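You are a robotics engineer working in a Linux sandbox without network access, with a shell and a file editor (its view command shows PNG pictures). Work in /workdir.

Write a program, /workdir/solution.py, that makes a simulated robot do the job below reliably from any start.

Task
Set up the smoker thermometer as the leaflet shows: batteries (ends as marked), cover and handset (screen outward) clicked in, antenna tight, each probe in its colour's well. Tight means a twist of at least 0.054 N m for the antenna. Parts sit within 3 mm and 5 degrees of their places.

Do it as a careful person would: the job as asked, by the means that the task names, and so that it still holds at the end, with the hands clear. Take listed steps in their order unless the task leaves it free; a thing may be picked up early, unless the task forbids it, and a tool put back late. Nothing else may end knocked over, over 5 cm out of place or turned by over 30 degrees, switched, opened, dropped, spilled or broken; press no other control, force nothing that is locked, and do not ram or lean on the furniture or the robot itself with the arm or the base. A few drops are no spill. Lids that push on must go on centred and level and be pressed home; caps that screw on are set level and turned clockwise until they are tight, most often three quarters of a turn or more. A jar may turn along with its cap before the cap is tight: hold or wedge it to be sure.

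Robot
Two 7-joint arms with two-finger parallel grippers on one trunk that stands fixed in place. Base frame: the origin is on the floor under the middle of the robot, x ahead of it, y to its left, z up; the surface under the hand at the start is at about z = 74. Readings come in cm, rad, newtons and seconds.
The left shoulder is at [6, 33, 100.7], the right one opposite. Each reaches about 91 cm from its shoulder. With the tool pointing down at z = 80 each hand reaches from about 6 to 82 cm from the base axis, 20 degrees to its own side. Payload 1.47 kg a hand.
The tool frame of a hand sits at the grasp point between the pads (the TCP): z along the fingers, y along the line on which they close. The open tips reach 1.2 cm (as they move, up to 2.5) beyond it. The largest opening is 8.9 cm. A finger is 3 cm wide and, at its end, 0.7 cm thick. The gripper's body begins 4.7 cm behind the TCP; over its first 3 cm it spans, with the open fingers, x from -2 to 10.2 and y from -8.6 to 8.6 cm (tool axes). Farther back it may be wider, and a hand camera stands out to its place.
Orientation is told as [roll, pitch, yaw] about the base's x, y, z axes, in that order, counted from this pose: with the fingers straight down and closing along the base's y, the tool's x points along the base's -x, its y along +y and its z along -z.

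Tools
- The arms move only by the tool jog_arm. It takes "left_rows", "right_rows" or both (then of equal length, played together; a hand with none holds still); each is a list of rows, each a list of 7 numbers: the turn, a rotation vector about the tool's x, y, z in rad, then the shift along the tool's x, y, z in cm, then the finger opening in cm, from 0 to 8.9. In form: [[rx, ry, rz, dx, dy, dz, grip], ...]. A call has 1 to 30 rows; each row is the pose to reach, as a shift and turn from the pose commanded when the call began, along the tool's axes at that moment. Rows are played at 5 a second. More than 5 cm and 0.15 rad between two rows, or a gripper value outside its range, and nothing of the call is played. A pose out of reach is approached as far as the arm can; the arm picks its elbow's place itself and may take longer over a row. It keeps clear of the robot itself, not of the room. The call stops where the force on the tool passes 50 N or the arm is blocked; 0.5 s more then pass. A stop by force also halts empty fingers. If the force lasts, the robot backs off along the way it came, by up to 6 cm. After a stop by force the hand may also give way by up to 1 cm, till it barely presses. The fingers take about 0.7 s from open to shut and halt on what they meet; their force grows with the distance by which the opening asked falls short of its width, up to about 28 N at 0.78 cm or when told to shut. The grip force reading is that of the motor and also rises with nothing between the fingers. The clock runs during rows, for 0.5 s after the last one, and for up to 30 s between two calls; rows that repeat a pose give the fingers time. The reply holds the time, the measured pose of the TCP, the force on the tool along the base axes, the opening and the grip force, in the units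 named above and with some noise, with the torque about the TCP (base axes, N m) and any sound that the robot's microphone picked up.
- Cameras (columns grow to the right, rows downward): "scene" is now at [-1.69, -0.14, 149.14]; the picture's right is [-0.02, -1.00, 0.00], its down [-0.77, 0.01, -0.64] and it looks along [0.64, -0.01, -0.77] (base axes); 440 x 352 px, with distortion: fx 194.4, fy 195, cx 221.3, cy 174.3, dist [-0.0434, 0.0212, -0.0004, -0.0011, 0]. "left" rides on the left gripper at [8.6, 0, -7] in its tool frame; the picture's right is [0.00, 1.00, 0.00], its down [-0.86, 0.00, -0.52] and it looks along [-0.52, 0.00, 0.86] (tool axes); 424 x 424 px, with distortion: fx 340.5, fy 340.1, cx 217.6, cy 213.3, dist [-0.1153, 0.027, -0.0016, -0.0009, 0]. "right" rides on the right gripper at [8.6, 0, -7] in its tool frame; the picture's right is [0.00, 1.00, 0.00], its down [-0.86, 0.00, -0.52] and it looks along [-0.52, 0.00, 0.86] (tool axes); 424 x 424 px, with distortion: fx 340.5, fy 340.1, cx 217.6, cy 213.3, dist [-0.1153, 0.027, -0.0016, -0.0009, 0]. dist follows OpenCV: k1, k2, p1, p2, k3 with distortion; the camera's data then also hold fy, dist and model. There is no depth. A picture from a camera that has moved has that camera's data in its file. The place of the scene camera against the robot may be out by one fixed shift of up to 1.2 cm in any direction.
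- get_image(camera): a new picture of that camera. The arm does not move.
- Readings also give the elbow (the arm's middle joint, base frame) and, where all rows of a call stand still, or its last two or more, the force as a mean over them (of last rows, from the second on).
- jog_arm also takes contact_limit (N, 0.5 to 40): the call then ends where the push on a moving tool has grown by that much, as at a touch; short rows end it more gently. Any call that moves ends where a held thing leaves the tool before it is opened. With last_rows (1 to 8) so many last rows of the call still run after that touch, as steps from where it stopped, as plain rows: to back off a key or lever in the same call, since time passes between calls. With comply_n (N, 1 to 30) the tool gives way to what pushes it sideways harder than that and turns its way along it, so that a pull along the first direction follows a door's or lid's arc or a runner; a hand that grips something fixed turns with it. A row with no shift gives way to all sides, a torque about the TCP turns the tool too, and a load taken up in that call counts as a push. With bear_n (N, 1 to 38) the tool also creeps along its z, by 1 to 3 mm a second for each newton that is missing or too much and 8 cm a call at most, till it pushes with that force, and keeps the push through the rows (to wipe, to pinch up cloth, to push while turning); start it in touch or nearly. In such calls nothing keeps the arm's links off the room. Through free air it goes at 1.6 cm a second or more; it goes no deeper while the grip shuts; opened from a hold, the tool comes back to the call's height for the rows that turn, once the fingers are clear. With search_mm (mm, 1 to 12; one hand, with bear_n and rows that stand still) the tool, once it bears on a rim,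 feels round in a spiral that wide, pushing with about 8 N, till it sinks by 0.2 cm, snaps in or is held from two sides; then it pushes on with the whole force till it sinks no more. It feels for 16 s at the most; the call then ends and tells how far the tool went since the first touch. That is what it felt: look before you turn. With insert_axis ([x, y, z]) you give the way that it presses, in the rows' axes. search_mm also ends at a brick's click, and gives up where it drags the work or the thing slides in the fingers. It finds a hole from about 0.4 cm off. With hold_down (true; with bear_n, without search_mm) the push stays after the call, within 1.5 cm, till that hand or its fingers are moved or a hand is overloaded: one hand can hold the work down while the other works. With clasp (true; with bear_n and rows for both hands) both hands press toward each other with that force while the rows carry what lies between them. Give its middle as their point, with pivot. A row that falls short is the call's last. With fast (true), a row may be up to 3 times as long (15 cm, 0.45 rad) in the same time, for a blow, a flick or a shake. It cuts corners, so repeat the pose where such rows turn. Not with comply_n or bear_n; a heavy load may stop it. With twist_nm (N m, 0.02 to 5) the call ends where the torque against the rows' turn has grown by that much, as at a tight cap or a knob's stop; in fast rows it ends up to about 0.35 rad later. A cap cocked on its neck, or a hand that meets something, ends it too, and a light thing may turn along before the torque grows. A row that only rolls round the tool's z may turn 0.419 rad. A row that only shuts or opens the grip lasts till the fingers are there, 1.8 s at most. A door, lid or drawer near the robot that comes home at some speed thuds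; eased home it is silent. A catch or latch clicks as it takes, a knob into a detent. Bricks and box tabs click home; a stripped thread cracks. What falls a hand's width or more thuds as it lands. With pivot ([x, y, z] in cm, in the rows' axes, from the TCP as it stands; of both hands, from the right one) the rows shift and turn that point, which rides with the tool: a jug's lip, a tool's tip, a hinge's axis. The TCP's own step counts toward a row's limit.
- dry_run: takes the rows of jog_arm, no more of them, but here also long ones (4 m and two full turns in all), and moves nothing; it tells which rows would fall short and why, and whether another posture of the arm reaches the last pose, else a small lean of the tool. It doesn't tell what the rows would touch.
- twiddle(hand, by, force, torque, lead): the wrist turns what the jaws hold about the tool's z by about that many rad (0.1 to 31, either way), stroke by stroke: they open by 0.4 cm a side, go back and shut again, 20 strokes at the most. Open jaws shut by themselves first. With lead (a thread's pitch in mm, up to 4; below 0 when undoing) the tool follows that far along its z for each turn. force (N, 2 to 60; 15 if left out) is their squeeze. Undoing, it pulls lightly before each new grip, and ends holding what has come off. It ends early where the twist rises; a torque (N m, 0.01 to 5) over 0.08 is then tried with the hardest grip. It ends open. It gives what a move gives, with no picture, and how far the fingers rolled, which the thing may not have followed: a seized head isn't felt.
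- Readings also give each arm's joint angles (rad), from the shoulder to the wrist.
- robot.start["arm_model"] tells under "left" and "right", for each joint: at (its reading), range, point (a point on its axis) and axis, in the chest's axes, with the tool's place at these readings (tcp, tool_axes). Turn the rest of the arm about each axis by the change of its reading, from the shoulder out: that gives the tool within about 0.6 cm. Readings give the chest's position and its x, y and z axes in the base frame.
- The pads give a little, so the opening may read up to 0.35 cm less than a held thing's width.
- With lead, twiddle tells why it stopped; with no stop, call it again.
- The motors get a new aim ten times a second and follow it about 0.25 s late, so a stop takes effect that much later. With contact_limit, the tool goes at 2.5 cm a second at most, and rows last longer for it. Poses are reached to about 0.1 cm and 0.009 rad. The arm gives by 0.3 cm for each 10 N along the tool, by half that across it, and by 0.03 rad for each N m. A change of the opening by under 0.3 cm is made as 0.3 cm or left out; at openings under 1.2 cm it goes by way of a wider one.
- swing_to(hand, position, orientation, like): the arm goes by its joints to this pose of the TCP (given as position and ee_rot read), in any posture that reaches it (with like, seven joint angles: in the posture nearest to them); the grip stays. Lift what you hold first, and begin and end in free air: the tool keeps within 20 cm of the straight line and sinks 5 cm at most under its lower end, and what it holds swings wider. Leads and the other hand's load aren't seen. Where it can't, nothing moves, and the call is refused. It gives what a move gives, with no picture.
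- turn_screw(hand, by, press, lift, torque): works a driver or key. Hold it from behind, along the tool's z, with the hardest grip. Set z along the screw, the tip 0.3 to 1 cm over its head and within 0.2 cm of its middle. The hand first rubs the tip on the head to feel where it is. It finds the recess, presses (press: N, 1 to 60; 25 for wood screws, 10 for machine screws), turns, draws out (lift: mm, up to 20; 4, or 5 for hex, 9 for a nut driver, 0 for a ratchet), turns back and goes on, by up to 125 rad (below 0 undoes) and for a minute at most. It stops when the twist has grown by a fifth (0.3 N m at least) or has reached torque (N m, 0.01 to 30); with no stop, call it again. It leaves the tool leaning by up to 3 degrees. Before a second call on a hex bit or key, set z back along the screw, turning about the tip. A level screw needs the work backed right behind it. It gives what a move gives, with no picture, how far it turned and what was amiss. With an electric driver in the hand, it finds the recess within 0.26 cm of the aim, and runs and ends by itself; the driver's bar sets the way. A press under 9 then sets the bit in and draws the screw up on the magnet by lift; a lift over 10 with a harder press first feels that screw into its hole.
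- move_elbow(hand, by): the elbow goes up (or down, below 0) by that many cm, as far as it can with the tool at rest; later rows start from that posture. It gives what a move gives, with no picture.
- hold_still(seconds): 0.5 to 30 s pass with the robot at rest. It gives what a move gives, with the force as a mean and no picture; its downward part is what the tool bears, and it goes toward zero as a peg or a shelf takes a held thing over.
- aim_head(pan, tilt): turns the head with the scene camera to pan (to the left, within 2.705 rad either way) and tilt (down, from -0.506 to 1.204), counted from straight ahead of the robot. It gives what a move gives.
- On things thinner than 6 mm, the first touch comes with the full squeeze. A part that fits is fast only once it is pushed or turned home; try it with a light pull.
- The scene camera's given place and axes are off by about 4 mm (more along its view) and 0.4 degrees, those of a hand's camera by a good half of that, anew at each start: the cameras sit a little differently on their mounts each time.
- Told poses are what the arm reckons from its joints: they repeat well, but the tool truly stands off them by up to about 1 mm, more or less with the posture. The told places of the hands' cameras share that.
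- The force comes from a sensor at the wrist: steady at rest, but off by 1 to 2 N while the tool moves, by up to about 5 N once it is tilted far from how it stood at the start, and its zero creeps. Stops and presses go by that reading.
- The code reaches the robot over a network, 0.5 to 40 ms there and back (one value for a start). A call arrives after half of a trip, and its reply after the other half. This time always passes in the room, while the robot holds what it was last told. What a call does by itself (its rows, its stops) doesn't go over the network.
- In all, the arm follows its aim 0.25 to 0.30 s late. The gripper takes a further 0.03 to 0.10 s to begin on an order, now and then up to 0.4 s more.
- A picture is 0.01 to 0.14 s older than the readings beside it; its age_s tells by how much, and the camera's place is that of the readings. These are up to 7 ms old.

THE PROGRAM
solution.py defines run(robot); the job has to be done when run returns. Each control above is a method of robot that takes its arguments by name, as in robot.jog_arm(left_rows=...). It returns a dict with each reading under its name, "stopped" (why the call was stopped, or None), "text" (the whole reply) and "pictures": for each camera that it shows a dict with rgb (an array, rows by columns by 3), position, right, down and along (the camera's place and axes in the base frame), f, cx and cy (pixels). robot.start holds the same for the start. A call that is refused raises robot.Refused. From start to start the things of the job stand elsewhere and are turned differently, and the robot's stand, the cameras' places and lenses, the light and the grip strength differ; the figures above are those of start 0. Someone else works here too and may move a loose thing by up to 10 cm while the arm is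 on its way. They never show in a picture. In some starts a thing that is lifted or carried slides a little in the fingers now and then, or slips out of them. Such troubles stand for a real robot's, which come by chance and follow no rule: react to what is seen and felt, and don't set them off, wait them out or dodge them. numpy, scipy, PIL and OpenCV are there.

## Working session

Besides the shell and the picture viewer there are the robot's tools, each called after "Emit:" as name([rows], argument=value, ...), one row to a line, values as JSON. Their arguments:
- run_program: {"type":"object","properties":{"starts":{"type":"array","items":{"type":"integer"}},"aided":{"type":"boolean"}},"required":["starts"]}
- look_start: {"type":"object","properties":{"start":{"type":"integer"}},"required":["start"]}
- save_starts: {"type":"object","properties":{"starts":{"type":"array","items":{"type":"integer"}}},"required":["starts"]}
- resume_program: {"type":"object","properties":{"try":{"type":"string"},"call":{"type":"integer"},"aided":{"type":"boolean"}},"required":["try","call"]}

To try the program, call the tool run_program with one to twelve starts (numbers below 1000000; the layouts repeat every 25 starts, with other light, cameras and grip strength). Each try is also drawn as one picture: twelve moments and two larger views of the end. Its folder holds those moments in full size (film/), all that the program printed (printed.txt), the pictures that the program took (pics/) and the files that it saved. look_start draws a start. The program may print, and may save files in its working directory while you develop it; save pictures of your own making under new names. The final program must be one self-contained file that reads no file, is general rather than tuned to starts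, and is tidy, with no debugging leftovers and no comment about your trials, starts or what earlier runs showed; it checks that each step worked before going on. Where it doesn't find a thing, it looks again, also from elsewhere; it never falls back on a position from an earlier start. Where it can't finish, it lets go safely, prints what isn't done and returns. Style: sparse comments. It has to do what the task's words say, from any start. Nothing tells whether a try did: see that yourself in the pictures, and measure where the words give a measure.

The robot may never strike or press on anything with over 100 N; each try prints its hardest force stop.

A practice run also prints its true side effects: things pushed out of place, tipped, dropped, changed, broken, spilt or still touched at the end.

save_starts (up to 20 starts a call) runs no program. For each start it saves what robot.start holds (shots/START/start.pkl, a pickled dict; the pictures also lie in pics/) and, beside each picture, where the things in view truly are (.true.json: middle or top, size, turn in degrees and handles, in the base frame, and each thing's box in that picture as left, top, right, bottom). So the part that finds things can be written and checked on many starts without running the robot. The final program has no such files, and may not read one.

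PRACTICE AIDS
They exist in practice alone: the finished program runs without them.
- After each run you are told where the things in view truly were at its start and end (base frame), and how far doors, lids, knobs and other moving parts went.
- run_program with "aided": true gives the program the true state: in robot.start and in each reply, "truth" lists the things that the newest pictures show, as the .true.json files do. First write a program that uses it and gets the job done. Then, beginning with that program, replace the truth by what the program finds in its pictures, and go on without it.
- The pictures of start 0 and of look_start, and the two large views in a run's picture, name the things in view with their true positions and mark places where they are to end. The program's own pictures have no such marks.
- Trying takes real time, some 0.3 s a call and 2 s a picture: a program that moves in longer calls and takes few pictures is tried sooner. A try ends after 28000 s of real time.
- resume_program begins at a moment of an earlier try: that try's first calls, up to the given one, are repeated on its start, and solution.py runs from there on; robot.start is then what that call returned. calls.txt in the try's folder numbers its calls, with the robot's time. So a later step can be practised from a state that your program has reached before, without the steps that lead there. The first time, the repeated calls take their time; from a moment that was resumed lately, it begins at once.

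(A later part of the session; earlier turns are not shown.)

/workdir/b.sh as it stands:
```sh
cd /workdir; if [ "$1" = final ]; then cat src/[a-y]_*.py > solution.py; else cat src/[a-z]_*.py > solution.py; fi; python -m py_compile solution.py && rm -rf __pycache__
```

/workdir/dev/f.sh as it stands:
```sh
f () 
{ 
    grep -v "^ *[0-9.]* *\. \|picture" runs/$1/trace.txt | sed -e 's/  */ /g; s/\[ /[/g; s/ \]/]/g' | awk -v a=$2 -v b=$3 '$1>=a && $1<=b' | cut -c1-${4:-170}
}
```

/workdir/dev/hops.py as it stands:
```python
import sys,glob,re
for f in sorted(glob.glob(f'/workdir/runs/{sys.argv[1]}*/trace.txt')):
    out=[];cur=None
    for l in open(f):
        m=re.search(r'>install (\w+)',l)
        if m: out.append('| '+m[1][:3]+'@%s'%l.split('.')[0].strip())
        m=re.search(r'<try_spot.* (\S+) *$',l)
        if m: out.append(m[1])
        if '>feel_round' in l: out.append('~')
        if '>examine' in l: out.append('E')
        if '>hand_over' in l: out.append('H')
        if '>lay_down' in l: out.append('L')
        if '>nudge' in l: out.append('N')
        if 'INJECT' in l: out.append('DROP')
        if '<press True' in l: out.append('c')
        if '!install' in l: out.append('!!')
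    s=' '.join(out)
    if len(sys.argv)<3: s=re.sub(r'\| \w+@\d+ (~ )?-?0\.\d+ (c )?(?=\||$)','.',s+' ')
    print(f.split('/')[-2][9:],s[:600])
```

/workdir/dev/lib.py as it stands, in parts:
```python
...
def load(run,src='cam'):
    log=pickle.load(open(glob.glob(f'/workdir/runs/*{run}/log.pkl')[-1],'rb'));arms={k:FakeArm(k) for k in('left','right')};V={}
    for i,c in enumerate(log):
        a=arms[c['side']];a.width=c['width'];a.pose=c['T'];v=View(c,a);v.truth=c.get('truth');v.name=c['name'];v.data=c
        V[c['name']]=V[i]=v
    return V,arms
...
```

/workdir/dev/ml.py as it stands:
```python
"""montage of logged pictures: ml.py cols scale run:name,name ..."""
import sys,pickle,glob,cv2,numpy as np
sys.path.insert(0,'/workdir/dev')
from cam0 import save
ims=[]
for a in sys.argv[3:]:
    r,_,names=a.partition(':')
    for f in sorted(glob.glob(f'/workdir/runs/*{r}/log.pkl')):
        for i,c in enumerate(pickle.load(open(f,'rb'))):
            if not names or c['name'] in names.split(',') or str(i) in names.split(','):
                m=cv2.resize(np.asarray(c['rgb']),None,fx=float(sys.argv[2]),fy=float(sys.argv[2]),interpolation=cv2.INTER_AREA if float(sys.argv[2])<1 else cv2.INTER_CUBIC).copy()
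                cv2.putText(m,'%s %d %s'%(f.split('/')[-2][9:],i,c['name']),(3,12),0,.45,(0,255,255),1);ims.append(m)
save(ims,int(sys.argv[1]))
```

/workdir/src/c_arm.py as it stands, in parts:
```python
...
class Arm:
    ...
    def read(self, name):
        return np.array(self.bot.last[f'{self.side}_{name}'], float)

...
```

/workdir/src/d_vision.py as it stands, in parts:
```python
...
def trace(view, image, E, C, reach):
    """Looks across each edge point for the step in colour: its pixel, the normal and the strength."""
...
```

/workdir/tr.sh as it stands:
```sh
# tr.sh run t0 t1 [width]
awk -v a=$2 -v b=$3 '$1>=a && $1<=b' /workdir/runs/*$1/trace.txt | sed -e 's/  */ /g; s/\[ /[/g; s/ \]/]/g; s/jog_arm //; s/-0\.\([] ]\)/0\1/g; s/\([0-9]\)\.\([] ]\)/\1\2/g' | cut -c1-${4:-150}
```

```bash
cd /workdir && sleep 120; cat /tmp/t12.txt | sed 's/red:.*han/.. han/' | cut -c1-200
```

```text
100 bat:l3/0>0 bat:l4/16>8 bat:l3/0>0 cov:l3/1>0 ant:l1/0>0 .. han:r7/9>X 11s
102 bat:r5/21>0 bat:l4/0>0 bat:l5/5>5 cov:l3/8>8 ant:l3/8>8 .. han:r9/0>X 12s
101 bat:l4/0>0 bat:l4/9>8 bat:NUDGE left 4 lean 35 way [ 0.3  8.6 -0. ] bat:l22/10>X cov:l3/0>0 ant:l1/0>0 .. han:r8/12>X 30s
103 bat:l4/1>0 bat:l3/1>0 bat:l4/8>8 cov:l3/1>0 ant:l1/0>0 .. han:r7/0>X 8s
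104 bat:l3/0>0 bat:l4/0>0 bat:l9/10>0 cov:l3/0>0 ant:l1/0>0 .. han:r6/1>X 11s
105 bat:l6/1>5 bat:l4/0>0 bat:l6/9>8 cov:l3/8>0 ant:l3/8>8 .. han:r10/1>X 13s
106 bat:l4/2>0 bat:l3/0>0 bat:l9/14>12 cov:l3/1>8 ant:l2/0>0 .. han:r9/0>X 8s
107 bat:l4/1>0 bat:l5/0>0 bat:l10/30>30 cov:l3/1>8 ant:l2/0>0 .. han:r8/0>X 16s
108 bat:l4/1>0 bat:l5/0>0 bat:l6/15>0 cov:l2/0>0 ant:l2/0>0 .. han:r7/13>X 14s
109 bat:l3/0>0 bat:l5/2>0 bat:l11/45>45 cov:l3/1>8 ant:l1/0>0 .. han:r7/16>X 10s
110 bat:l4/1>0 bat:l3/0>0 bat:l4/5>0 cov:l3/6>0 ant:l2/0>0 .. han:r8/1>X 11s
111 bat:l4/1>0 bat:l5/0>0 bat:l4/1>0 cov:l3/2>8 ant:l1/0>0 .. han:r8/0>X 8s
112 bat:l4/1>0 bat:l4/1>0 bat:l7/18>18 cov:l3/14>8 ant:l1/0>0 .. han:r7/1>X 10s
113 bat:l6/0>0 bat:r7/11>8 bat:l3/2>0 cov:l2/1>0 ant:l1/0>0 .. han:r2/1>0 15s
114 bat:l10/31>30 bat:l4/2>0 bat:l7/15>0 cov:l3/1>8 ant:l3/8>8 .. han:r10/13>X 11s
115 bat:l8/30>30 bat:l3/0>0 bat:l19/5>X cov:l2/0>0 ant:l1/0>0 .. han:r9/0>X 17s
116 bat:l4/0>0 bat:l5/0>0 bat:l3/1>0 cov:l2/0>0 ant:l1/0>0 .. han:r7/15>X 11s
117 bat:l4/1>0 bat:l3/1>0 bat:l6/15>0 cov:l3/0>0 ant:l2/0>0 .. han:r8/0>X 9s
118 bat:l3/1>0 bat:l3/0>0 bat:l12/15>12 cov:l2/0>0 ant:l1/0>0 .. han:r6/0>X 9s
119 bat:l4/0>0 bat:l5/1>0 bat:NUDGE right 7 lean 31 way [-0.1  8.6  0. ] bat:l21/15>X cov:l3/0>0 ant:l2/0>0 .. han:l8/1>X 25s
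120 bat:l4/1>0 bat:l4/0>0 bat:l6/2>0 cov:l4/6>16 ant:l1/0>0 .. han:r8/1>X 9s
121 bat:l4/0>0 bat:l5/0>0 bat:l9/31>30 cov:l3/0>8 ant:l2/0>0 .. han:r7/14>X 12s
122 bat:l9/30>30 bat:l3/0>0 bat:l6/15>0 cov:l3/2>8 ant:l2/0>0 .. han:r7/1>X 13s
123 bat:l4/2>0 bat:l4/2>0 bat:l4/1>0 cov:l3/1>8 ant:l1/0>0 .. han:r8/2>X 7s
124 bat:l3/0>0 bat:l5/1>0 bat:l4/1>0 cov:l2/0>0 ant:l1/0>0 .. han:r7/11>X 11s
```

```bash
cd /workdir && sh b.sh
```

```text
(no output)
```

Emit:
run_program(starts=[219,222,224,205,210,226,216,220,221,218], aided=true)

```text
start 219: the program ran to its end; ended at 1004 s after 686 calls; force stops 0; side effects: none; picture: runs/038_start219/film.png
truly, at the start (base frame, cm): red probe middle [68.7, -21.0, 81.6], turned -90.0 degrees; yellow probe middle [68.7, -29.0, 81.6], turned -90.0 degrees; green probe middle [68.7, -17.0, 81.6], turned -90.0 degrees; blue probe middle [68.7, -25.0, 81.6], turned -90.0 degrees; battery middle [55.2, 23.1, 75.9], turned -19.0 degrees; battery middle [62.1, 17.0, 76.3], turned 90.0 degrees; battery cover middle [69.9, 25.6, 76.3], turned 44.0 degrees; antenna middle [72.7, 17.0, 79.1], turned -90.0 degrees; handset middle [53.6, -2.2, 76.1], turned 13.0 degrees; thermometer dock middle [64.2, -0.5, 80.4], turned -90.0 degrees; cream prep board middle [64.2, -0.5, 79.2], turned -90.0 degrees
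truly, at the end (base frame, cm): red probe middle [68.7, -21.0, 81.6], turned -90.0 degrees; yellow probe middle [68.7, -29.0, 81.6], turned -90.0 degrees; green probe middle [68.7, -17.0, 81.6], turned -90.0 degrees; blue probe middle [68.7, -25.0, 81.6], turned -90.0 degrees; battery cover middle [66.5, 4.8, 78.4], turned 91.0 degrees; antenna middle [61.0, 12.9, 76.0], turned -69.0 degrees; handset middle [53.5, -2.2, 76.1], turned 13.0 degrees
the battery slipped; trying again
the fingers met something on the way to the battery; trying again
the battery slipped; trying again
the battery slipped; trying again
the fingers missed the battery; trying again
the cover slipped; trying again
the antenna slipped; trying again
the antenna is not where it was; trying again
the antenna did not get tight; trying again
Stopped: the antenna is nowhere to be seen. Not done: antenna, red probe, yellow probe, green probe, blue probe, handset.
t 1004 cpu 140 pics 134 calls 512

start 222: the program ran to its end; ended at 948 s after 541 calls; force stops 0; side effects: none; picture: runs/038_start222/film.png
truly, at the start (base frame, cm): red probe middle [63.7, -31.0, 81.6], turned -90.0 degrees; yellow probe middle [63.7, -39.0, 81.6], turned -90.0 degrees; green probe middle [63.7, -27.0, 81.6], turned -90.0 degrees; blue probe middle [63.7, -35.0, 81.6], turned -90.0 degrees; battery middle [50.7, 7.3, 75.9], turned -177.0 degrees; battery middle [51.1, 16.7, 75.9], turned 120.0 degrees; battery middle [62.1, 7.0, 76.3], turned -90.0 degrees; battery cover middle [65.9, 17.7, 75.9], turned 10.0 degrees; antenna middle [67.7, 7.0, 79.1], turned -90.0 degrees; handset middle [48.9, -39.6, 76.1], turned 114.0 degrees; thermometer dock middle [59.2, -10.5, 80.4], turned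 -90.0 degrees; cream prep board middle [59.2, -10.5, 79.2], turned -90.0 degrees; thermometer leaflet middle [84.0, -5.0, 87.3], turned -91.0 degrees
truly, at the end (base frame, cm): red probe middle [63.3, -11.8, 82.9], turned 6.0 degrees; yellow probe middle [63.3, -14.7, 82.9], turned -119.0 degrees; green probe middle [63.4, -17.6, 82.9], turned -89.0 degrees; blue probe middle [63.4, -20.5, 82.9], turned -89.0 degrees; battery cover middle [58.9, -6.0, 78.4], turned 91.0 degrees; antenna middle [62.8, -0.7, 81.9], turned -63.0 degrees; handset middle [56.1, -16.4, 81.9], turned -89.0 degrees
the battery slipped; trying again
the cover slipped; trying again
the antenna slipped; trying again
the red probe slipped; trying again
the handset slipped; trying again
t 948 cpu 76 pics 98 calls 442

start 224: the program ran to its end; ended at 650 s after 362 calls; force stops 0; side effects: none; picture: runs/038_start224/film.png
truly, at the start (base frame, cm): red probe middle [63.7, -11.0, 81.6], turned -90.0 degrees; yellow probe middle [63.7, -19.0, 81.6], turned -90.0 degrees; green probe middle [63.7, -7.0, 81.6], turned -90.0 degrees; blue probe middle [63.7, -15.0, 81.6], turned -90.0 degrees; battery middle [48.4, 30.3, 75.9], turned 173.0 degrees; battery middle [57.1, 27.0, 76.3], turned 90.0 degrees; battery middle [68.1, 32.9, 75.9], turned 145.0 degrees; battery cover middle [54.5, 38.5, 76.3], turned 50.0 degrees; antenna middle [67.7, 27.0, 79.1], turned -90.0 degrees; handset middle [55.2, -23.7, 75.7], turned 176.0 degrees; thermometer dock middle [59.2, 9.5, 80.4], turned -90.0 degrees; cream prep board middle [59.2, 9.5, 79.2], turned -90.0 degrees
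truly, at the end (base frame, cm): red probe middle [69.0, -3.2, 75.9], turned -93.0 degrees; yellow probe middle [63.7, -19.0, 81.6], turned -90.0 degrees; green probe middle [63.7, -7.0, 81.6], turned -90.0 degrees; blue probe middle [63.7, -15.0, 81.6], turned -90.0 degrees; battery cover middle [59.0, 13.8, 78.4], turned 91.0 degrees; antenna middle [62.9, 19.2, 81.9], turned -85.0 degrees; handset middle [55.2, -23.8, 75.7], turned 176.0 degrees
the battery slipped; trying again
the cover slipped; trying again
the antenna slipped; trying again
the red probe slipped; trying again
found no place to look from; trying again
found no place to look from; trying again
found no place to look from; trying again
found no place to look from; trying again
found no place to look from; trying again
found no place to look from; trying again
found no place to look from; trying again
Stopped: found no place to look from. Not done: red probe, yellow probe, green probe, blue probe, handset.
t 650 cpu 59 pics 77 calls 285

start 205: the program ran to its end; ended at 756 s after 377 calls; force stops 0; side effects: none; picture: runs/038_start205/film.png
truly, at the start (base frame, cm): red probe middle [68.7, -26.0, 81.6], turned -90.0 degrees; yellow probe middle [68.7, -34.0, 81.6], turned -90.0 degrees; green probe middle [68.7, -22.0, 81.6], turned -90.0 degrees; blue probe middle [68.7, -30.0, 81.6], turned -90.0 degrees; battery middle [62.2, 11.2, 76.3], turned 92.0 degrees; battery middle [52.7, 15.5, 75.9], turned 93.0 degrees; battery cover middle [75.0, 25.3, 75.7], turned -173.0 degrees; antenna middle [72.7, 12.0, 79.1], turned -90.0 degrees; handset middle [63.1, -27.1, 76.1], turned 6.0 degrees
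truly, at the end (base frame, cm): red probe middle [66.6, -19.5, 75.9], turned -63.0 degrees; yellow probe middle [68.7, -34.0, 81.6], turned -90.0 degrees; green probe middle [68.7, -22.0, 81.6], turned -90.0 degrees; blue probe middle [68.7, -30.0, 81.6], turned -90.0 degrees; battery cover middle [64.1, -1.0, 78.4], turned -89.0 degrees; antenna middle [68.1, 4.4, 81.9], turned -66.0 degrees; handset middle [63.1, -27.1, 76.1], turned 6.0 degrees
the battery slipped; trying again
the cover slipped; trying again
the antenna slipped; trying again
the red probe slipped; trying again
no way to grasp the red probe; trying again
no way to grasp the red probe; trying again
no way to grasp the red probe; trying again
no way to grasp the red probe; trying again
no way to grasp the red probe; trying again
no way to grasp the red probe; trying again
no way to grasp the red probe; trying again
Stopped: no way to grasp the red probe. Not done: red probe, yellow probe, green probe, blue probe, handset.
t 756 cpu 184 pics 78 calls 298

start 210: the program ran to its end; ended at 204 s after 135 calls; force stops 0; side effects: none; picture: runs/038_start210/film.png
truly, at the start (base frame, cm): blue probe middle [63.7, -30.0, 81.6], turned -90.0 degrees; battery middle [62.0, 21.5, 75.9], turned 107.0 degrees; battery middle [68.6, 24.1, 75.9], turned 164.0 degrees; battery middle [68.2, 18.8, 75.9], turned -14.0 degrees; battery cover middle [49.0, 21.0, 75.8], turned -94.0 degrees; antenna middle [67.7, 12.0, 79.1], turned -90.0 degrees; handset middle [48.8, -21.5, 76.1], turned 143.0 degrees
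truly, at the end (base frame, cm): battery middle [62.0, 21.5, 75.9], turned 107.0 degrees; battery middle [65.3, 16.5, 76.7], turned 101.0 degrees; battery middle [67.5, 14.6, 75.9], turned -4.0 degrees; battery cover middle [49.0, 21.0, 75.8], turned -94.0 degrees; antenna middle [67.7, 12.0, 79.1], turned -90.0 degrees; handset middle [48.8, -21.5, 76.1], turned 143.0 degrees
the fingers met something on the way to the battery; trying again
the battery slipped; trying again
Stopped: the battery is nowhere to be seen. Not done: battery, battery, battery, cover, antenna, red probe, yellow probe, green probe, blue probe, handset.
t 204 cpu 24 pics 51 calls 84

start 226: the program ran to its end; ended at 852 s after 490 calls; force stops 0; side effects: none; picture: runs/038_start226/film.png
truly, at the start (base frame, cm): red probe middle [63.7, -26.0, 81.6], turned -90.0 degrees; yellow probe middle [63.7, -34.0, 81.6], turned -90.0 degrees; green probe middle [63.7, -22.0, 81.6], turned -90.0 degrees; blue probe middle [63.7, -30.0, 81.6], turned -90.0 degrees; battery middle [40.6, 5.4, 74.7], turned -72.0 degrees; battery middle [77.9, 27.7, 74.7], turned -42.0 degrees; battery middle [75.1, -5.4, 74.7], turned -92.0 degrees; battery cover middle [51.9, 22.4, 76.3], turned -23.0 degrees; antenna middle [67.7, 12.0, 79.1], turned -90.0 degrees; handset middle [57.0, -34.5, 76.1], turned 95.0 degrees; thermometer dock middle [59.2, -5.5, 80.4], turned -90.0 degrees; cream prep board middle [59.2, -5.5, 79.2], turned -90.0 degrees
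truly, at the end (base frame, cm): red probe middle [74.9, 2.1, 74.7], turned 176.0 degrees; yellow probe middle [63.7, -34.0, 81.6], turned -90.0 degrees; green probe middle [63.7, -22.0, 81.6], turned -90.0 degrees; blue probe middle [63.7, -30.0, 81.6], turned -90.0 degrees; battery cover middle [59.0, -0.9, 78.4], turned -89.0 degrees; antenna middle [62.9, 4.5, 81.9], turned -169.0 degrees; handset middle [57.0, -34.5, 76.1], turned 95.0 degrees
the battery slipped; trying again
the cover slipped; trying again
the antenna did not get tight; trying again
no way to grasp the antenna; trying again
no way to grasp the antenna; trying again
the antenna slipped; trying again
the red probe slipped; trying again
Stopped: the red probe is nowhere to be seen. Not done: red probe, yellow probe, green probe, blue probe, handset.
t 852 cpu 78 pics 95 calls 395

start 216: the program ran to its end; ended at 825 s after 389 calls; force stops 0; side effects: none; picture: runs/038_start216/film.png
truly, at the start (base frame, cm): red probe middle [63.7, -16.0, 81.6], turned -90.0 degrees; yellow probe middle [63.7, -24.0, 81.6], turned -90.0 degrees; green probe middle [63.7, -12.0, 81.6], turned -90.0 degrees; blue probe middle [63.7, -20.0, 81.6], turned -90.0 degrees; battery middle [47.7, 22.2, 75.9], turned 36.0 degrees; battery middle [57.1, 22.0, 76.3], turned 90.0 degrees; battery middle [67.4, 27.2, 75.9], turned 93.0 degrees; battery cover middle [56.4, 32.9, 76.3], turned 71.0 degrees; antenna middle [67.7, 22.0, 79.1], turned -90.0 degrees; handset middle [46.6, -2.5, 76.0], turned 42.0 degrees; thermometer dock middle [59.2, 4.5, 80.4], turned -90.0 degrees
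truly, at the end (base frame, cm): red probe middle [65.1, -9.9, 75.9], turned 77.0 degrees; yellow probe middle [63.7, -24.0, 81.6], turned -90.0 degrees; green probe middle [63.7, -12.0, 81.6], turned -90.0 degrees; blue probe middle [63.7, -20.0, 81.6], turned -90.0 degrees; battery cover middle [59.0, 9.0, 78.4], turned 90.0 degrees; antenna middle [63.0, 14.3, 81.9], turned -174.0 degrees; handset middle [46.5, -2.6, 76.0], turned 42.0 degrees
the battery slipped; trying again
the cover slipped; trying again
the antenna slipped; trying again
the fingers missed the antenna; trying again
the red probe slipped; trying again
no way to grasp the red probe; trying again
no way to grasp the red probe; trying again
no way to grasp the red probe; trying again
no way to grasp the red probe; trying again
no way to grasp the red probe; trying again
no way to grasp the red probe; trying again
no way to grasp the red probe; trying again
Stopped: no way to grasp the red probe. Not done: red probe, yellow probe, green probe, blue probe, handset.
t 825 cpu 214 pics 79 calls 310

start 220: the program ran to its end; ended at 755 s after 420 calls; force stops 0; side effects: none; picture: runs/038_start220/film.png
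truly, at the start (base frame, cm): red probe middle [68.7, -11.0, 81.6], turned -90.0 degrees; yellow probe middle [68.7, -19.0, 81.6], turned -90.0 degrees; green probe middle [68.7, -7.0, 81.6], turned -90.0 degrees; blue probe middle [68.7, -15.0, 81.6], turned -90.0 degrees; battery middle [53.7, 36.7, 75.9], turned -38.0 degrees; battery middle [54.2, 22.5, 75.9], turned 111.0 degrees; battery middle [65.0, 30.7, 75.9], turned 2.0 degrees; battery cover middle [76.6, 37.5, 75.7], turned -66.0 degrees; antenna middle [72.7, 27.0, 79.1], turned -90.0 degrees; handset middle [52.7, -10.3, 76.1], turned 0.0 degrees
truly, at the end (base frame, cm): yellow probe middle [68.7, -19.0, 81.6], turned -90.0 degrees; green probe middle [68.7, -7.0, 81.6], turned -90.0 degrees; blue probe middle [68.7, -15.0, 81.6], turned -90.0 degrees; battery cover middle [63.6, 14.0, 78.4], turned -90.0 degrees; antenna middle [67.6, 19.3, 81.9], turned 163.0 degrees; handset middle [52.7, -10.3, 76.1], turned 0.0 degrees
the battery slipped; trying again
the fingers met something on the way to the battery; trying again
the fingers met something on the way to the battery; trying again
the cover slipped; trying again
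the antenna slipped; trying again
the antenna slipped; trying again
the red probe slipped; trying again
Stopped: the red probe is nowhere to be seen. Not done: red probe, yellow probe, green probe, blue probe, handset.
t 755 cpu 59 pics 85 calls 335

start 221: the program ran to its end; ended at 567 s after 320 calls; force stops 0; side effects: none; picture: runs/038_start221/film.png
truly, at the start (base frame, cm): red probe middle [68.7, -11.0, 81.6], turned -90.0 degrees; yellow probe middle [68.7, -19.0, 81.6], turned -90.0 degrees; green probe middle [68.7, -7.0, 81.6], turned -90.0 degrees; blue probe middle [68.7, -15.0, 81.6], turned -90.0 degrees; battery middle [52.9, 27.1, 75.9], turned -123.0 degrees; battery middle [62.1, 27.0, 76.3], turned 90.0 degrees; battery middle [74.7, 23.3, 75.9], turned 20.0 degrees; battery cover middle [58.4, 40.7, 75.7], turned -12.0 degrees; antenna middle [72.7, 27.0, 79.1], turned -90.0 degrees; handset middle [51.7, -3.0, 76.0], turned 47.0 degrees; thermometer dock middle [64.2, 9.5, 80.4], turned -90.0 degrees; cream prep board middle [64.2, 9.5, 79.2], turned -90.0 degrees
truly, at the end (base frame, cm): yellow probe middle [68.7, -19.0, 81.6], turned -90.0 degrees; battery cover middle [63.6, 14.3, 78.4], turned -88.0 degrees; antenna middle [67.4, 19.7, 81.9], turned -148.0 degrees; handset middle [51.5, -3.0, 76.0], turned 47.0 degrees
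the battery slipped; trying again
the cover slipped; trying again
the antenna slipped; trying again
the red probe slipped; trying again
found no place to look from; trying again
found no place to look from; trying again
found no place to look from; trying again
found no place to look from; trying again
found no place to look from; trying again
found no place to look from; trying again
found no place to look from; trying again
Stopped: found no place to look from. Not done: red probe, yellow probe, green probe, blue probe, handset.
t 567 cpu 35 pics 62 calls 258

start 218: the program ran to its end; ended at 874 s after 542 calls; force stops 0; side effects: none; picture: runs/038_start218/film.png
truly, at the start (base frame, cm): red probe middle [63.7, -11.0, 81.6], turned -90.0 degrees; yellow probe middle [63.7, -19.0, 81.6], turned -90.0 degrees; green probe middle [63.7, -7.0, 81.6], turned -90.0 degrees; blue probe middle [63.7, -15.0, 81.6], turned -90.0 degrees; battery middle [41.7, 29.4, 74.7], turned -140.0 degrees; battery middle [48.8, 33.5, 75.9], turned 140.0 degrees; battery cover middle [63.9, 36.0, 76.3], turned -94.0 degrees; antenna middle [67.7, 27.0, 79.1], turned -90.0 degrees; handset middle [47.2, -18.0, 76.1], turned -18.0 degrees; thermometer dock middle [59.2, 9.5, 80.4], turned -90.0 degrees; cream prep board middle [59.2, 9.5, 79.2], turned -90.0 degrees
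truly, at the end (base frame, cm): red probe middle [63.4, 8.3, 82.9], turned -49.0 degrees; yellow probe middle [63.4, 5.4, 82.9], turned -100.0 degrees; green probe middle [63.5, 2.5, 82.9], turned -89.0 degrees; blue probe middle [63.5, -0.5, 82.9], turned -78.0 degrees; battery cover middle [59.1, 14.1, 78.4], turned -90.0 degrees; antenna middle [63.1, 19.4, 81.9], turned -90.0 degrees; handset middle [56.2, 3.8, 81.9], turned -90.0 degrees
the battery slipped; trying again
the fingers missed the battery; trying again
the battery slipped; trying again
the cover slipped; trying again
the cover slipped; trying again
the antenna slipped; trying again
the red probe slipped; trying again
the handset slipped; trying again
t 874 cpu 51 pics 94 calls 448
```

```bash
cd /workdir && cat > dev/slips.py <<'E'
import sys,glob,re
for f in sorted(glob.glob(f'/workdir/runs/{sys.argv[1]}*/trace.txt')):
    L=open(f).read().splitlines();take=None;inj=False;n=0
    for i,l in enumerate(L):
        if '>take' in l: take=i;inj=False;n+=1
        if 'INJECT' in l: inj=True
        if '>recover' in l and 'slipped' in l and not inj:
            calls=[c for c in L[take:i] if re.match(r' *[\d.]+ +\. ',c)]
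            t0=float(calls[0].split()[0]);p0=re.search(r'p\[(.*?)\]',calls[0])[1].split()
            k=next((j for j,c in enumerate(calls) if 'left the' in c or 'no longer' in c or 'slip' in c),len(calls)-1);c=calls[k];p=re.search(r'p\[(.*?)\]',c)[1].split()
            print(f.split('/')[-2],L[take].split()[3],'take#',n,'t %.0f +%.1f'%(t0,float(c.split()[0])-t0),c.split()[2],'call',k,'moved',[round(float(a)-float(b),1) for a,b in zip(p,p0)],c.split(']')[-1][:70])
E
python dev/slips.py "0[23]"
```

```text
026_start0 battery take# 3 t 176 +3.4 swing_to call 2 moved [8.4, -4.9, 7.0]  stopped (left hand): the held thing left the tool; the commanded pose
027_start0 battery take# 3 t 170 +1.9 jog_arm call 1 moved [-0.0, 0.0, 3.0]  stopped in row 6 (left hand): the held thing left the tool; the comma
028_start0 handset take# 11 t 616 +155.9 swing_to call 139 moved [-1.5, -3.7, -4.3]  stopped (left hand): the held thing left the tool; the commanded pose
028_start0 handset take# 12 t 794 +4.5 swing_to call 2 moved [10.6, 1.6, 12.6]  stopped (left hand): the held thing left the tool; the commanded pose
028_start0 handset take# 13 t 820 +3.5 swing_to call 2 moved [-0.1, 1.4, 3.6]  stopped (left hand): the held thing left the tool; the commanded pose
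028_start5 handset take# 11 t 623 +3.8 swing_to call 3 moved [1.1, -10.5, 2.6]  stopped (left hand): the held thing left the tool; the commanded pose
028_start5 handset take# 13 t 688 +2.6 jog_arm call 2 moved [-0.3, -9.5, 4.0]  stopped in row 7 (left hand): the held thing left the tool; the comma
030_start0 red take# 6 t 453 +2.7 jog_arm call 1 moved [-0.0, 0.0, 5.9]  stopped in row 12 (right hand): the held thing left the tool; the com
030_start10 handset take# 10 t 588 +3.9 swing_to call 2 moved [-7.0, 4.0, 2.9]  stopped (right hand): the held thing left the tool; the commanded pos
036_start201 battery take# 3 t 279 +5.7 swing_to call 3 moved [-35.6, -4.0, 9.2]  stopped (right hand): the held thing left the tool; the commanded pos
036_start201 antenna take# 6 t 393 +2.5 swing_to call 2 moved [0.3, 0.4, 3.6]  stopped (left hand): the held thing left the tool; the commanded pose
036_start207 cover take# 4 t 234 +7.9 swing_to call 3 moved [-0.4, -23.8, 16.3]  stopped (left hand): the held thing left the tool; the commanded pose
036_start209 battery take# 3 t 191 +3.5 swing_to call 3 moved [-0.2, 0.1, 13.8]  stopped (left hand): the held thing left the tool; the commanded pose
037_start217 battery take# 4 t 206 +1.3 jog_arm call 1 moved [0.1, 0.0, 2.3]  stopped in row 5 (left hand): the held thing left the tool; the comma
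037_start218 battery take# 2 t 170 +3.3 swing_to call 2 moved [1.9, -3.5, 2.1]  stopped (left hand): the held thing left the tool; the commanded pose
037_start218 battery take# 3 t 223 +1.9 jog_arm call 1 moved [0.0, 0.0, 3.0]  stopped in row 6 (left hand): the held thing left the tool; the comma
038_start218 battery take# 1 t 98 +2.0 jog_arm call 1 moved [0.1, -0.0, 3.0]  stopped in row 6 (left hand): the held thing left the tool; the comma
038_start218 cover take# 7 t 301 +3.2 swing_to call 2 moved [0.2, 0.0, 7.4]  stopped (left hand): the held thing left the tool; the commanded pose
038_start218 cover take# 8 t 331 +11.3 swing_to call 6 moved [-15.3, -24.7, 6.4]  stopped (left hand): the held thing left the tool; the commanded pose
038_start219 battery take# 2 t 196 +8.0 jog_arm call 4 moved [-17.5, -16.7, 1.9]  stopped in row 7 (left hand): the held thing left the tool; the comma
038_start219 battery take# 4 t 273 +4.7 swing_to call 3 moved [0.2, -2.8, 7.4]  stopped (left hand): the held thing left the tool; the commanded pose
038_start220 antenna take# 9 t 459 +5.4 swing_to call 3 moved [10.4, 9.6, 8.6]  stopped (left hand): the held thing left the tool; the commanded pose
038_start226 battery take# 1 t 108 +2.4 swing_to call 2 moved [0.0, 0.0, 3.1]  stopped (left hand): the held thing left the tool; the commanded pose
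038_start226 antenna take# 9 t 561 +3.0 swing_to call 2 moved [0.1, -0.1, 8.1]  stopped (left hand): the held thing left the tool; the commanded pose
```

```bash
cd /workdir && python dev/hops.py 038 | cut -c1-330; . dev/f.sh; grep "refit_dock" runs/038_start219/trace.txt | sed -e 's/  */ /g' | cut -c1-90
```

```text
205 | bat@69 DROP !! ...| cov@240 DROP !! .| ant@304 DROP !! .| red@472 DROP !! | red@497 N N N !! | red@611 !! | red@631 !! | red@649 !! | red@672 !! | red@694 !! | red@716 !! 
210 | bat@69 !! | bat@97 DROP !! | bat@130 !! 
216 | bat@62 DROP !! ...| cov@238 DROP !! | cov@260 N N 0.17 c | ant@344 DROP !! | ant@372 !! .| red@558 DROP !! | red@583 !! | red@600 !! | red@634 !! | red@670 !! | red@703 !! | red@736 !! | red@768 !! 
218 | bat@75 !! | bat@102 !! | bat@122 DROP !! ...| cov@290 !! | cov@306 E !! .| ant@386 DROP !! .| red@551 DROP !! | red@575 8.86 8.83 0.03 ...| han@735 E DROP !! | han@758 E H E 0.20 c 
219 | bat@66 DROP !! | bat@98 !! | bat@119 N N L !! .| bat@254 !! .| bat@328 N N N N N N !! | bat@557 N N L 0.43 c | cov@696 DROP !! .| ant@759 DROP !! | ant@780 !! | ant@788 0.42 !! | ant@847 !! 
220 | bat@74 DROP !! | bat@103 !! | bat@124 !! ...| cov@292 DROP !! .| ant@390 DROP !! | ant@412 L !! .| red@641 DROP !! | red@668 !! 
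221 | bat@76 DROP !! ...| cov@239 DROP !! .| ant@320 DROP !! .| red@508 DROP !! | red@536 !! | red@540 !! | red@544 !! | red@547 !! | red@552 !! | red@555 !! | red@561 !! 
222 | bat@69 DROP !! ...| cov@306 DROP !! .| ant@392 DROP !! | ant@413 L 0.44 | red@605 DROP !! ....| han@785 E DROP !! | han@808 E H E ~ 0.14 c 
224 | bat@75 DROP !! ...| cov@295 DROP !! .| ant@359 DROP !! .| red@533 DROP !! | red@556 !! | red@574 !! | red@587 !! | red@601 !! | red@613 !! | red@624 !! | red@636 !! 
226 | bat@89 !! | bat@112 1.59 0.50 c .| bat@209 N 0.57 c | cov@310 DROP !! .| ant@373 DROP 2.32 ~ 0.66 !! | ant@450 !! | ant@460 !! | ant@470 N L !! .| red@738 DROP !! | red@762 !! 
 234.2 <refit_dock None T([64.13 -0.54 75.2 ] x[ 1. -0. 0.] z[-0. 0. 1.])
 308.3 <refit_dock None T([64.12 -0.5 75.2 ] x[1. 0. 0.] z[-0. 0. 1.])
 669.9 <refit_dock None T([64.15 -0.56 75.2 ] x[1. 0. 0.] z[-0. 0. 1.])
 696.5 <refit_dock None T([64.17 -0.54 75.2 ] x[1. 0. 0.] z[-0. 0. 1.])
 696.5 <refit_dock None T([64.15 -0.57 75.2 ] x[1. 0. 0.] z[-0. 0. 1.])
 696.5 <refit_dock None T([64.18 -0.54 75.2 ] x[1. 0. 0.] z[-0. 0. 1.])
 696.5 <refit_dock None T([64.15 -0.57 75.2 ] x[1. 0. 0.] z[-0. 0. 1.])
 696.5 <refit_dock None T([64.18 -0.54 75.2 ] x[1. 0. 0.] z[-0. 0. 1.])
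 696.5 <refit_dock None T([64.15 -0.57 75.2 ] x[1. 0. 0.] z[-0. 0. 1.])
 745.0 <refit_dock None T([64.15 -0.47 75.2 ] x[1. 0.01 0. ] z[-0. 0. 1.])
 805.6 <refit_dock None T([64.05 -0.49 75.2 ] x[ 1. -0. 0.] z[-0. 0. 1.])
 820.9 <refit_dock None T([64.12 -0.5 75.2 ] x[1. 0.01 0. ] z[-0. 0. 1.])
```

```bash
cd /workdir && sh tr.sh 038_start219 779 860 170 | grep -v "picture\|swing_to\|>inspect" | cut -c1-170 | head -80
```

```text
 779.6 . hold_still r p[30 -40.97 108.64] w8.88 F[0 0.1 0.1] 
 779.6 !line_up Slipped('the antenna slipped')
 779.6 !insert Slipped('the antenna slipped')
 779.6 !bring Slipped('the antenna slipped')
 779.6 !install Slipped('the antenna slipped')
 779.6 >recover antenna the antenna slipped
 780.7 . l 1 p[71.96 15.53 86.69] w3.00 F[0.2 0.6 -0.6] 
 780.7 >install antenna
 780.7 >find antenna
 783.7 . l 1 p[72.7 22.53 95.97] w8.88 F[-0.2 0.3 -0.5] 
 785.4 <inspect True T([72.64 16.7 74.99] x[1 0 0] z[0 0 1])
 785.4 <find None T([72.64 16.7 74.99] x[1 0 0] z[0 0 1])
 785.4 >bring antenna
 785.4 >pick antenna
 785.4 <plan_pick Choice(0.9 left T([72.64 16.73 81.88] x[-0.5 -0.87 0] z[0 0 -1]) open 3.5) 
 785.4 >hover left T([72.64 16.73 81.88] x[-0.5 -0.87 0] z[0 0 -1]) 3.47
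 786.8 . l 1 p[68.69 10.02 94.91] w3.48 F[0 0.3 -0.2] 
 788.7 >confirm antenna view93
 788.7 !confirm Trouble('the antenna is not where it was')
 788.7 !pick Trouble('the antenna is not where it was')
 788.7 !bring Trouble('the antenna is not where it was')
 788.7 !install Trouble('the antenna is not where it was')
 788.7 >recover antenna the antenna is not where it was
 788.7 >install antenna
 788.7 >find antenna
 792.0 . l 1 p[72.72 22.53 96.01] w8.88 F[0 0.1 -0.7] 
 793.7 <inspect True T([72.62 16.74 75.01] x[1 0 0] z[0 0 1])
 793.7 <find None T([72.62 16.74 75.01] x[1 0 0] z[0 0 1])
 793.7 >bring antenna
 793.7 >pick antenna
 793.7 <plan_pick Choice(1.3 left T([72.62 16.77 80.71] x[-0.5 -0.87 0] z[0 0 -1]) open 3.5) 
 793.7 >hover left T([72.62 16.77 80.71] x[-0.5 -0.87 0] z[0 0 -1]) 3.47
 795.2 . l 1 p[68.66 10.02 94.91] w3.48 F[0.2 0.4 -0.3] 
 796.2 >confirm antenna view96
 796.2 <confirm None T([72.05 15.81 75.92] x[1 0 0] z[0 0 1])
 796.2 <plan_pick Choice(1.0 left T([72.05 15.84 81.61] x[-0.5 -0.87 0] z[0 0 -1]) open 3.5) 
 796.2 >close_in left T([72.05 15.84 81.61] x[-0.5 -0.87 0] z[0 0 -1])
 797.5 . l 3 p[72.03 15.86 85.17] w3.48 F[0 0 -0.5] 
 799.2 . l 6 3.5 p[72.1 15.81 82.77] w3.48 F[-0.1 0.4 -0.1] 
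 801.0 . l 6 3 p[72.04 15.92 81.57] w3.48 F[-0.1 0.2 -0.2] 
 801.0 <close_in True 
 801.0 >take left antenna grasp T([72.05 15.84 81.61] x[-0.5 -0.87 0] z[0 0 -1])
 802.1 . l 1 p[72.04 15.92 81.56] w1.40 F[0 0.1 -0.4] 
 803.8 . l 6 14 p[72.02 15.92 84.59] w1.40 F[0.1 0.7 -0.8] 
 803.8 >insert left
 803.8 >line_up left
 805.6 <refit_dock None T([64.05 -0.49 75.2] x[1 0 0] z[0 0 1])
 805.6 <line_up T([68.08 9.38 84.13] x[-0.5 -0.87 0] z[0 0 -1]) 
 806.4 . l 1 p[68.07 9.4 86.75] w1.40 F[-0.1 0 -0.7] 
 808.0 . l 5 3.5 p[68.05 9.37 85.05] w1.40 F[0.2 0.2 -0.5] 
 808.9 . l 2 p[68.13 9.37 85.05] w1.40 F[0.2 0.3 -0.2] 
 810.9 . l 7 2.5 p[68.16 9.36 84.05] w1.40 F[-0.2 0.5 -0.2] stopped in row 7 (left hand): the force on the tool changed by as much as was asked; the commanded pose now li
 812.0 . l 2 2.5 p[68.16 9.35 84.05] w1.40 F[0 0.5 0] stopped in row 2 (left hand): the force on the tool changed by as much as was asked; the commanded pose now lies on 
 812.0 <try_spot None 0.42
 812.0 >press left 5 0.50
 813.1 . l 3 p[68.07 9.37 84.05] w1.40 F[0.3 0.9 3.6] 
 814.3 . l 3 p[68.06 9.39 84.05] w1.40 F[0.5 -0.1 4.7] 
 815.2 . l 2 p[68.04 9.39 84.06] w1.40 F[0 0.7 0.6] 
 815.2 <press False 
 815.2 <insert True 
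 815.2 <bring left 
 815.2 >let_go left 1.00
 816.2 . l 1 p[68.03 9.39 84.05] w2.23 F[-0.2 0.8 -0.3] 
 817.5 . l 4 p[68.03 9.42 88.5] w2.23 F[0.2 0.2 -0.8] 
 817.5 >screw antenna
 817.5 >hover left T([68.05 9.33 85.38] x[-0.5 -0.87 0] z[0 0 -1])
 820.9 . l 1 p[68.06 9.37 91.39] w2.95 F[0.1 0.3 -0.3] 
 820.9 <refit_dock None T([64.12 -0.5 75.2] x[1 0.01 0] z[0 0 1])
 820.9 >close_in left T([68.05 9.35 85.38] x[-0.5 -0.87 0] z[0 0 -1])
 822.2 . l 4 p[68.03 9.37 88.88] w2.95 F[0 0.2 -0.3] 
 824.0 . l 6 3.5 p[68.05 9.32 86.5] w2.95 F[-0.4 0.7 -0.5] 
 825.7 . l 6 3 p[68.06 9.4 85.46] w2.95 F[-0.5 0.4 -0.5] 
 825.7 <close_in True 
 826.7 . l 2 p[68.07 9.31 85.36] w2.95 F[-0.3 0.4 -0.2] 
 829.0 . twiddle l p[68.07 9.31 85.36] w0.00 F[-0.4 0.4 -0.4] the jaws are shut, and hold nothing 
 829.0 time_s: 829.0 | left_position: [68.07, 9.31, 85.36] | left_ee_rot: [-0.002, -0.002, 1.058] | left_force: [-0.4, 0.4, -0.4] | left_mean force: [-0.35, 0.43, -0.38] 
 829.0 >tighten left
 831.6 . l 10 p[68.08 9.32 85.41] w0.00 F[-0.3 0.1 -0.4] 
 832.9 . hold_still r p[29.99 -40.94 108.62] w8.88 F[0.1 0.1 -0.1] 
 832.9 <twist -0.00 
```

```bash
cd /workdir && rm -f v/a.png; grep picture runs/038_start219/trace.txt | awk '$1>755 && $1<860' | tr -s ' ' | tr '\n' ';'; python dev/ml.py 4 0.8 038_start219:90,91,92,93,96,97,98,99
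```

```text
 762.7 picture 88 left; 764.4 picture 89 left; 767.3 picture 90 left; 783.7 picture 91 left; 785.4 picture 92 left; 788.7 picture 93 left; 792.0 picture 94 left; 793.7 picture 95 left; 796.2 picture 96 left; 805.6 picture 97 left; 820.9 picture 98 left; 857.1 picture 99 left; 858.8 picture 100 left;
```

View /workdir/v/a.png

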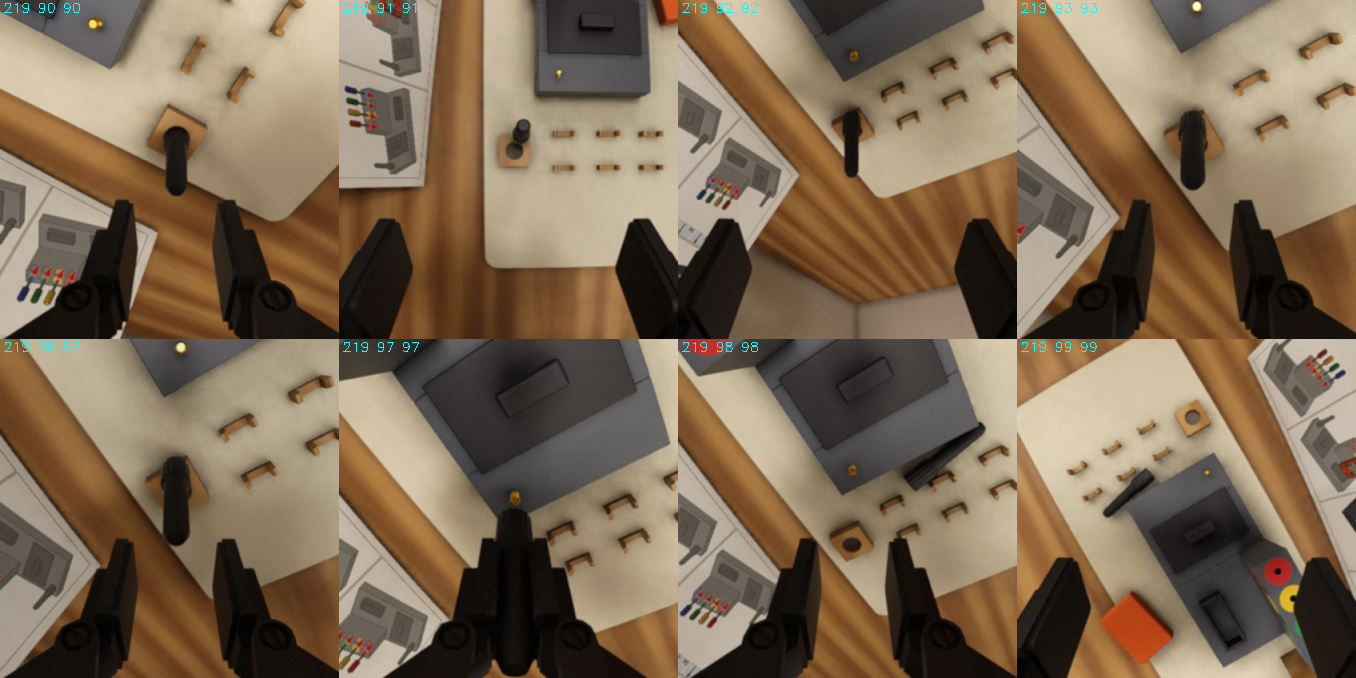

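```bash
cd /workdir && sh tr.sh 038_start219 832 862 150 | grep -v "hold_still\|twist\|time_s" | head -30; python - <<'E'
import pickle
log=pickle.load(open('/workdir/runs/038_start219/log.pkl','rb'))
for i in range(95,104): print(i,[(t['name'][:7],t['centre'],t.get('yaw')) for t in log[i]['truth'] if any(k in t['name'] for k in('cover','dock','antenna','board'))])
E
```

```text
 833.8 . l 1 p[68.07 9.3 85.38] w2.21 F[0 0.5 -0.3] 
 833.8 <tighten False 
 836.1 . twiddle l p[68.07 9.3 85.38] w0.00 F[0.2 0.2 -0.3] the jaws are shut, and hold nothing 
 836.1 >tighten left
 837.9 . l 10 p[68.01 9.32 85.37] w0.00 F[-0.2 -0.7 -0.6] 
 840.2 . l 1 p[68.04 9.32 85.38] w2.21 F[0.4 0.2 -0.4] 
 840.2 <tighten False 
 842.5 . twiddle l p[68.04 9.32 85.38] w0.00 F[0.4 0.4 -0.3] the jaws are shut, and hold nothing 
 842.5 >tighten left
 843.3 . l 10 p[68.01 9.28 85.37] w0.00 F[0 0.2 -0.3] 
 845.5 . l 1 p[68.03 9.32 85.38] w2.21 F[0.2 0.3 -0.2] 
 845.5 <tighten False 
 846.8 . l 1 p[68.03 9.32 85.38] w2.59 F[0.2 0.2 -0.5] 
 847.7 . l 5 p[68.03 9.46 86.52] w2.59 F[-0.1 0.2 -0.4] 
 847.7 !screw Trouble('the antenna did not get tight')
 847.7 !install Trouble('the antenna did not get tight')
 847.7 >recover antenna the antenna did not get tight
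 847.7 >install antenna
 847.7 >find antenna
 847.7 >inspect antenna [68.05 9.32 82.38] [T([68.06 9.31 78.48] x[1 0 0] z[0 0 1])]
 853.3 . swing_to l p[68.08 9.35 95.94] w2.59 F[0.2 0.7 -0.1] 
 855.7 . swing_to l p[65.28 4.54 99.33] w2.59 F[-0.2 0.3 -0.3] 
 857.1 . l 1 p[65.27 4.53 99.34] w8.88 F[0 0.2 -0.4] 
 857.1 picture 99 left
 858.8 . swing_to l p[68.06 17.37 98.38] w8.88 F[-0.1 0.1 -0.1] 
 858.8 picture 100 left
 858.8 <inspect False None
 858.8 >inspect antenna [68.05 9.34 81.88] [T([68.06 9.33 77.98] x[1 0.01 0] z[0 0 1])]
 858.8 <inspect False None
 858.8 >inspect_dock antenna
95 [('battery', [64.1, 4.0, 78.4], 90.0), ('antenna', [71.9, 15.4, 80.3], -90.0), ('thermom', [64.1, -0.5, 80.4], -90.0), ('cream p', [64.1, -0.5, 79.2], -90.0)]
96 [('battery', [64.1, 4.0, 78.4], 90.0), ('antenna', [71.9, 15.4, 80.3], -90.0), ('thermom', [64.1, -0.5, 80.4], -90.0), ('cream p', [64.1, -0.5, 79.2], -90.0)]
97 [('battery', [64.1, 4.0, 78.4], 90.0), ('antenna', [67.9, 9.0, 85.6], -89.0), ('thermom', [64.1, -0.5, 80.4], -90.0), ('cream p', [64.1, -0.5, 79.2], -90.0)]
98 [('battery', [64.1, 4.0, 78.4], 90.0), ('antenna', [61.0, 12.9, 76.0], -69.0), ('thermom', [64.1, -0.5, 80.4], -90.0), ('cream p', [64.1, -0.5, 79.2], -90.0)]
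99 [('battery', [66.5, 4.8, 78.4], 91.0), ('antenna', [61.0, 12.9, 76.0], -69.0), ('thermom', [66.6, 0.3, 80.4], -89.0), ('cream p', [64.1, -0.5, 79.2], -90.0)]
100 [('battery', [66.5, 4.8, 78.4], 91.0), ('antenna', [61.0, 12.9, 76.0], -69.0), ('thermom', [66.6, 0.3, 80.4], -89.0), ('cream p', [64.1, -0.5, 79.2], -90.0)]
101 [('battery', [66.5, 4.8, 78.4], 91.0), ('antenna', [61.0, 12.9, 76.0], -69.0), ('thermom', [66.6, 0.3, 80.4], -89.0), ('cream p', [64.1, -0.5, 79.2], -90.0)]
102 [('battery', [66.5, 4.8, 78.4], 91.0), ('antenna', [61.0, 12.9, 76.0], -69.0), ('thermom', [66.6, 0.3, 80.4], -89.0), ('cream p', [64.1, -0.5, 79.2], -90.0)]
103 [('battery', [66.5, 4.8, 78.4], 91.0), ('antenna', [61.0, 12.9, 76.0], -69.0), ('cream p', [64.1, -0.5, 79.2], -90.0), ('thermom', [66.6, 0.3, 80.4], -89.0)]
```

```bash
cd /workdir && ls runs/038_start219 | head; awk '/82[6-9]\.|83[0-9]\.|84[0-9]\.|85[0-6]\./' runs/038_start219/calls.txt | cut -c1-260 | head -24; python - <<'E'
import pickle,numpy as np
s=pickle.load(open('/workdir/shots/19/start.pkl','rb'));np.set_printoptions(suppress=True,precision=2)
for k in('left','right'):
    m=s['arm_model'][k];print(np.array(m['range']).tolist(),np.array(m['axis'])[6],np.array(m['tool_axes']))
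E
```

```text
calls.txt
film
film.png
log.pkl
pics
printed.txt
solution.py
trace.txt
523 826.7 s jog_arm
524 829.0 s twiddle
525 831.6 s jog_arm
526 832.9 s hold_still
527 833.8 s jog_arm
528 836.1 s twiddle
529 837.9 s jog_arm
530 839.2 s hold_still
531 840.2 s jog_arm
532 842.5 s twiddle
533 843.3 s jog_arm
534 844.6 s hold_still
535 845.5 s jog_arm
536 846.8 s jog_arm
537 847.7 s jog_arm
538 853.3 s swing_to
539 855.7 s swing_to
[[-3.05433, 3.05433], [-2.02458, 2.05949], [-3.05433, 3.05433], [-0.05236, 3.15905], [-3.05433, 3.05433], [-1.65806, 3.10669], [-3.05433, 3.05433]] [-0.  0.  1.] [[-1. -0. -0.]
 [-0.  1.  0.]
 [ 0.  0. -1.]]
[[-3.05433, 3.05433], [-2.02458, 2.05949], [-3.05433, 3.05433], [-0.05236, 3.15905], [-3.05433, 3.05433], [-1.65806, 3.10669], [-3.05433, 3.05433]] [ 0. -0. -1.] [[-1.  0. -0.]
 [ 0.  1. -0.]
 [ 0. -0. -1.]]
```

```bash
cd /workdir && cat > solution.py <<'E'
import numpy as np
def run(robot):
    def show(r): print(r['time_s'],r['left_position'],r['left_ee_rot'],r['left_joint angles'],r['stopped'],[l for l in r['text'].splitlines() if not l.startswith(('left_','right_','time','chest','head'))])
    show(robot.start)
    show(robot.jog_arm(left_rows=[[0,0,0,0,0,-1.1*k,2.6] for k in range(1,6)]))
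    show(robot.jog_arm(left_rows=[[0,0,0,0,0,0,2.6]]*2))
    show(robot.jog_arm(left_rows=[[0,0,0,0,0,-1.1*k,2.6] for k in range(1,6)]))
E
```

```text
(no output)
```

Emit:
resume_program(try="038_start219", call=536)

```text
start 219: the program ran to its end; ended at 850 s after 3 calls; force stops 0; side effects: none; picture: runs/039_start219/film.png
truly, at the start (base frame, cm): red probe middle [68.7, -21.0, 81.6], turned -90.0 degrees; yellow probe middle [68.7, -29.0, 81.6], turned -90.0 degrees; green probe middle [68.7, -17.0, 81.6], turned -90.0 degrees; blue probe middle [68.7, -25.0, 81.6], turned -90.0 degrees; battery middle [55.2, 23.1, 75.9], turned -19.0 degrees; battery middle [62.1, 17.0, 76.3], turned 90.0 degrees; battery cover middle [69.9, 25.6, 76.3], turned 44.0 degrees; antenna middle [72.7, 17.0, 79.1], turned -90.0 degrees; handset middle [53.6, -2.2, 76.1], turned 13.0 degrees; thermometer dock middle [64.2, -0.5, 80.4], turned -90.0 degrees; cream prep board middle [64.2, -0.5, 79.2], turned -90.0 degrees
truly, at the end (base frame, cm): red probe middle [68.7, -21.0, 81.6], turned -90.0 degrees; yellow probe middle [68.7, -29.0, 81.6], turned -90.0 degrees; green probe middle [68.7, -17.0, 81.6], turned -90.0 degrees; blue probe middle [68.7, -25.0, 81.6], turned -90.0 degrees; battery middle [66.8, 4.0, 77.1], turned -90.0 degrees; battery middle [61.4, 4.0, 77.1], turned -90.0 degrees; battery cover middle [64.1, 4.0, 78.4], turned 90.0 degrees; antenna middle [61.0, 12.9, 76.0], turned -69.0 degrees; handset middle [53.5, -2.2, 76.1], turned 13.0 degrees; thermometer dock middle [64.1, -0.5, 80.4], turned -90.0 degrees; cream prep board middle [64.1, -0.5, 79.2], turned -90.0 degrees; thermometer leaflet middle [90.9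, -0.8, 87.3], turned -95.0 degrees
846.8 [68.03, 9.34, 85.39] [-0.003, -0.002, -0.784] [-0.276, 1.477, 1.71, 1.134, -1.541, 1.735, -3.056] None ["left joints allow a turn about the tool's z of: [0.0, -6.109]"]
847.7 [68.06, 9.49, 86.53] [-0.003, -0.002, -0.784] [-0.272, 1.456, 1.716, 1.124, -1.525, 1.749, -3.061] None ['left hand out of reach, approached as far as the arm can: row 2 (row 2: joint 7 at its end (1 is at the shoulder); short by 1.0 cm and 0.0 rad)', "left joints allow a turn about the tool's z of: [0.0, -6.109]"]
848.6 [68.06, 9.49, 86.53] [-0.004, -0.002, -0.782] [-0.272, 1.457, 1.714, 1.122, -1.527, 1.749, -3.061] None ["left joints allow a turn about the tool's z of: [0.0, -6.109]"]
849.6 [68.05, 9.63, 87.61] [-0.004, 0.0, -0.773] [-0.271, 1.438, 1.719, 1.11, -1.511, 1.761, -3.06] None ['left hand out of reach, approached as far as the arm can: row 2 (row 2: joint 7 at its end (1 is at the shoulder); short by 1.1 cm and 0.0 rad)', "left joints allow a turn about the tool's z of: [0.0, -6.109]"]
```

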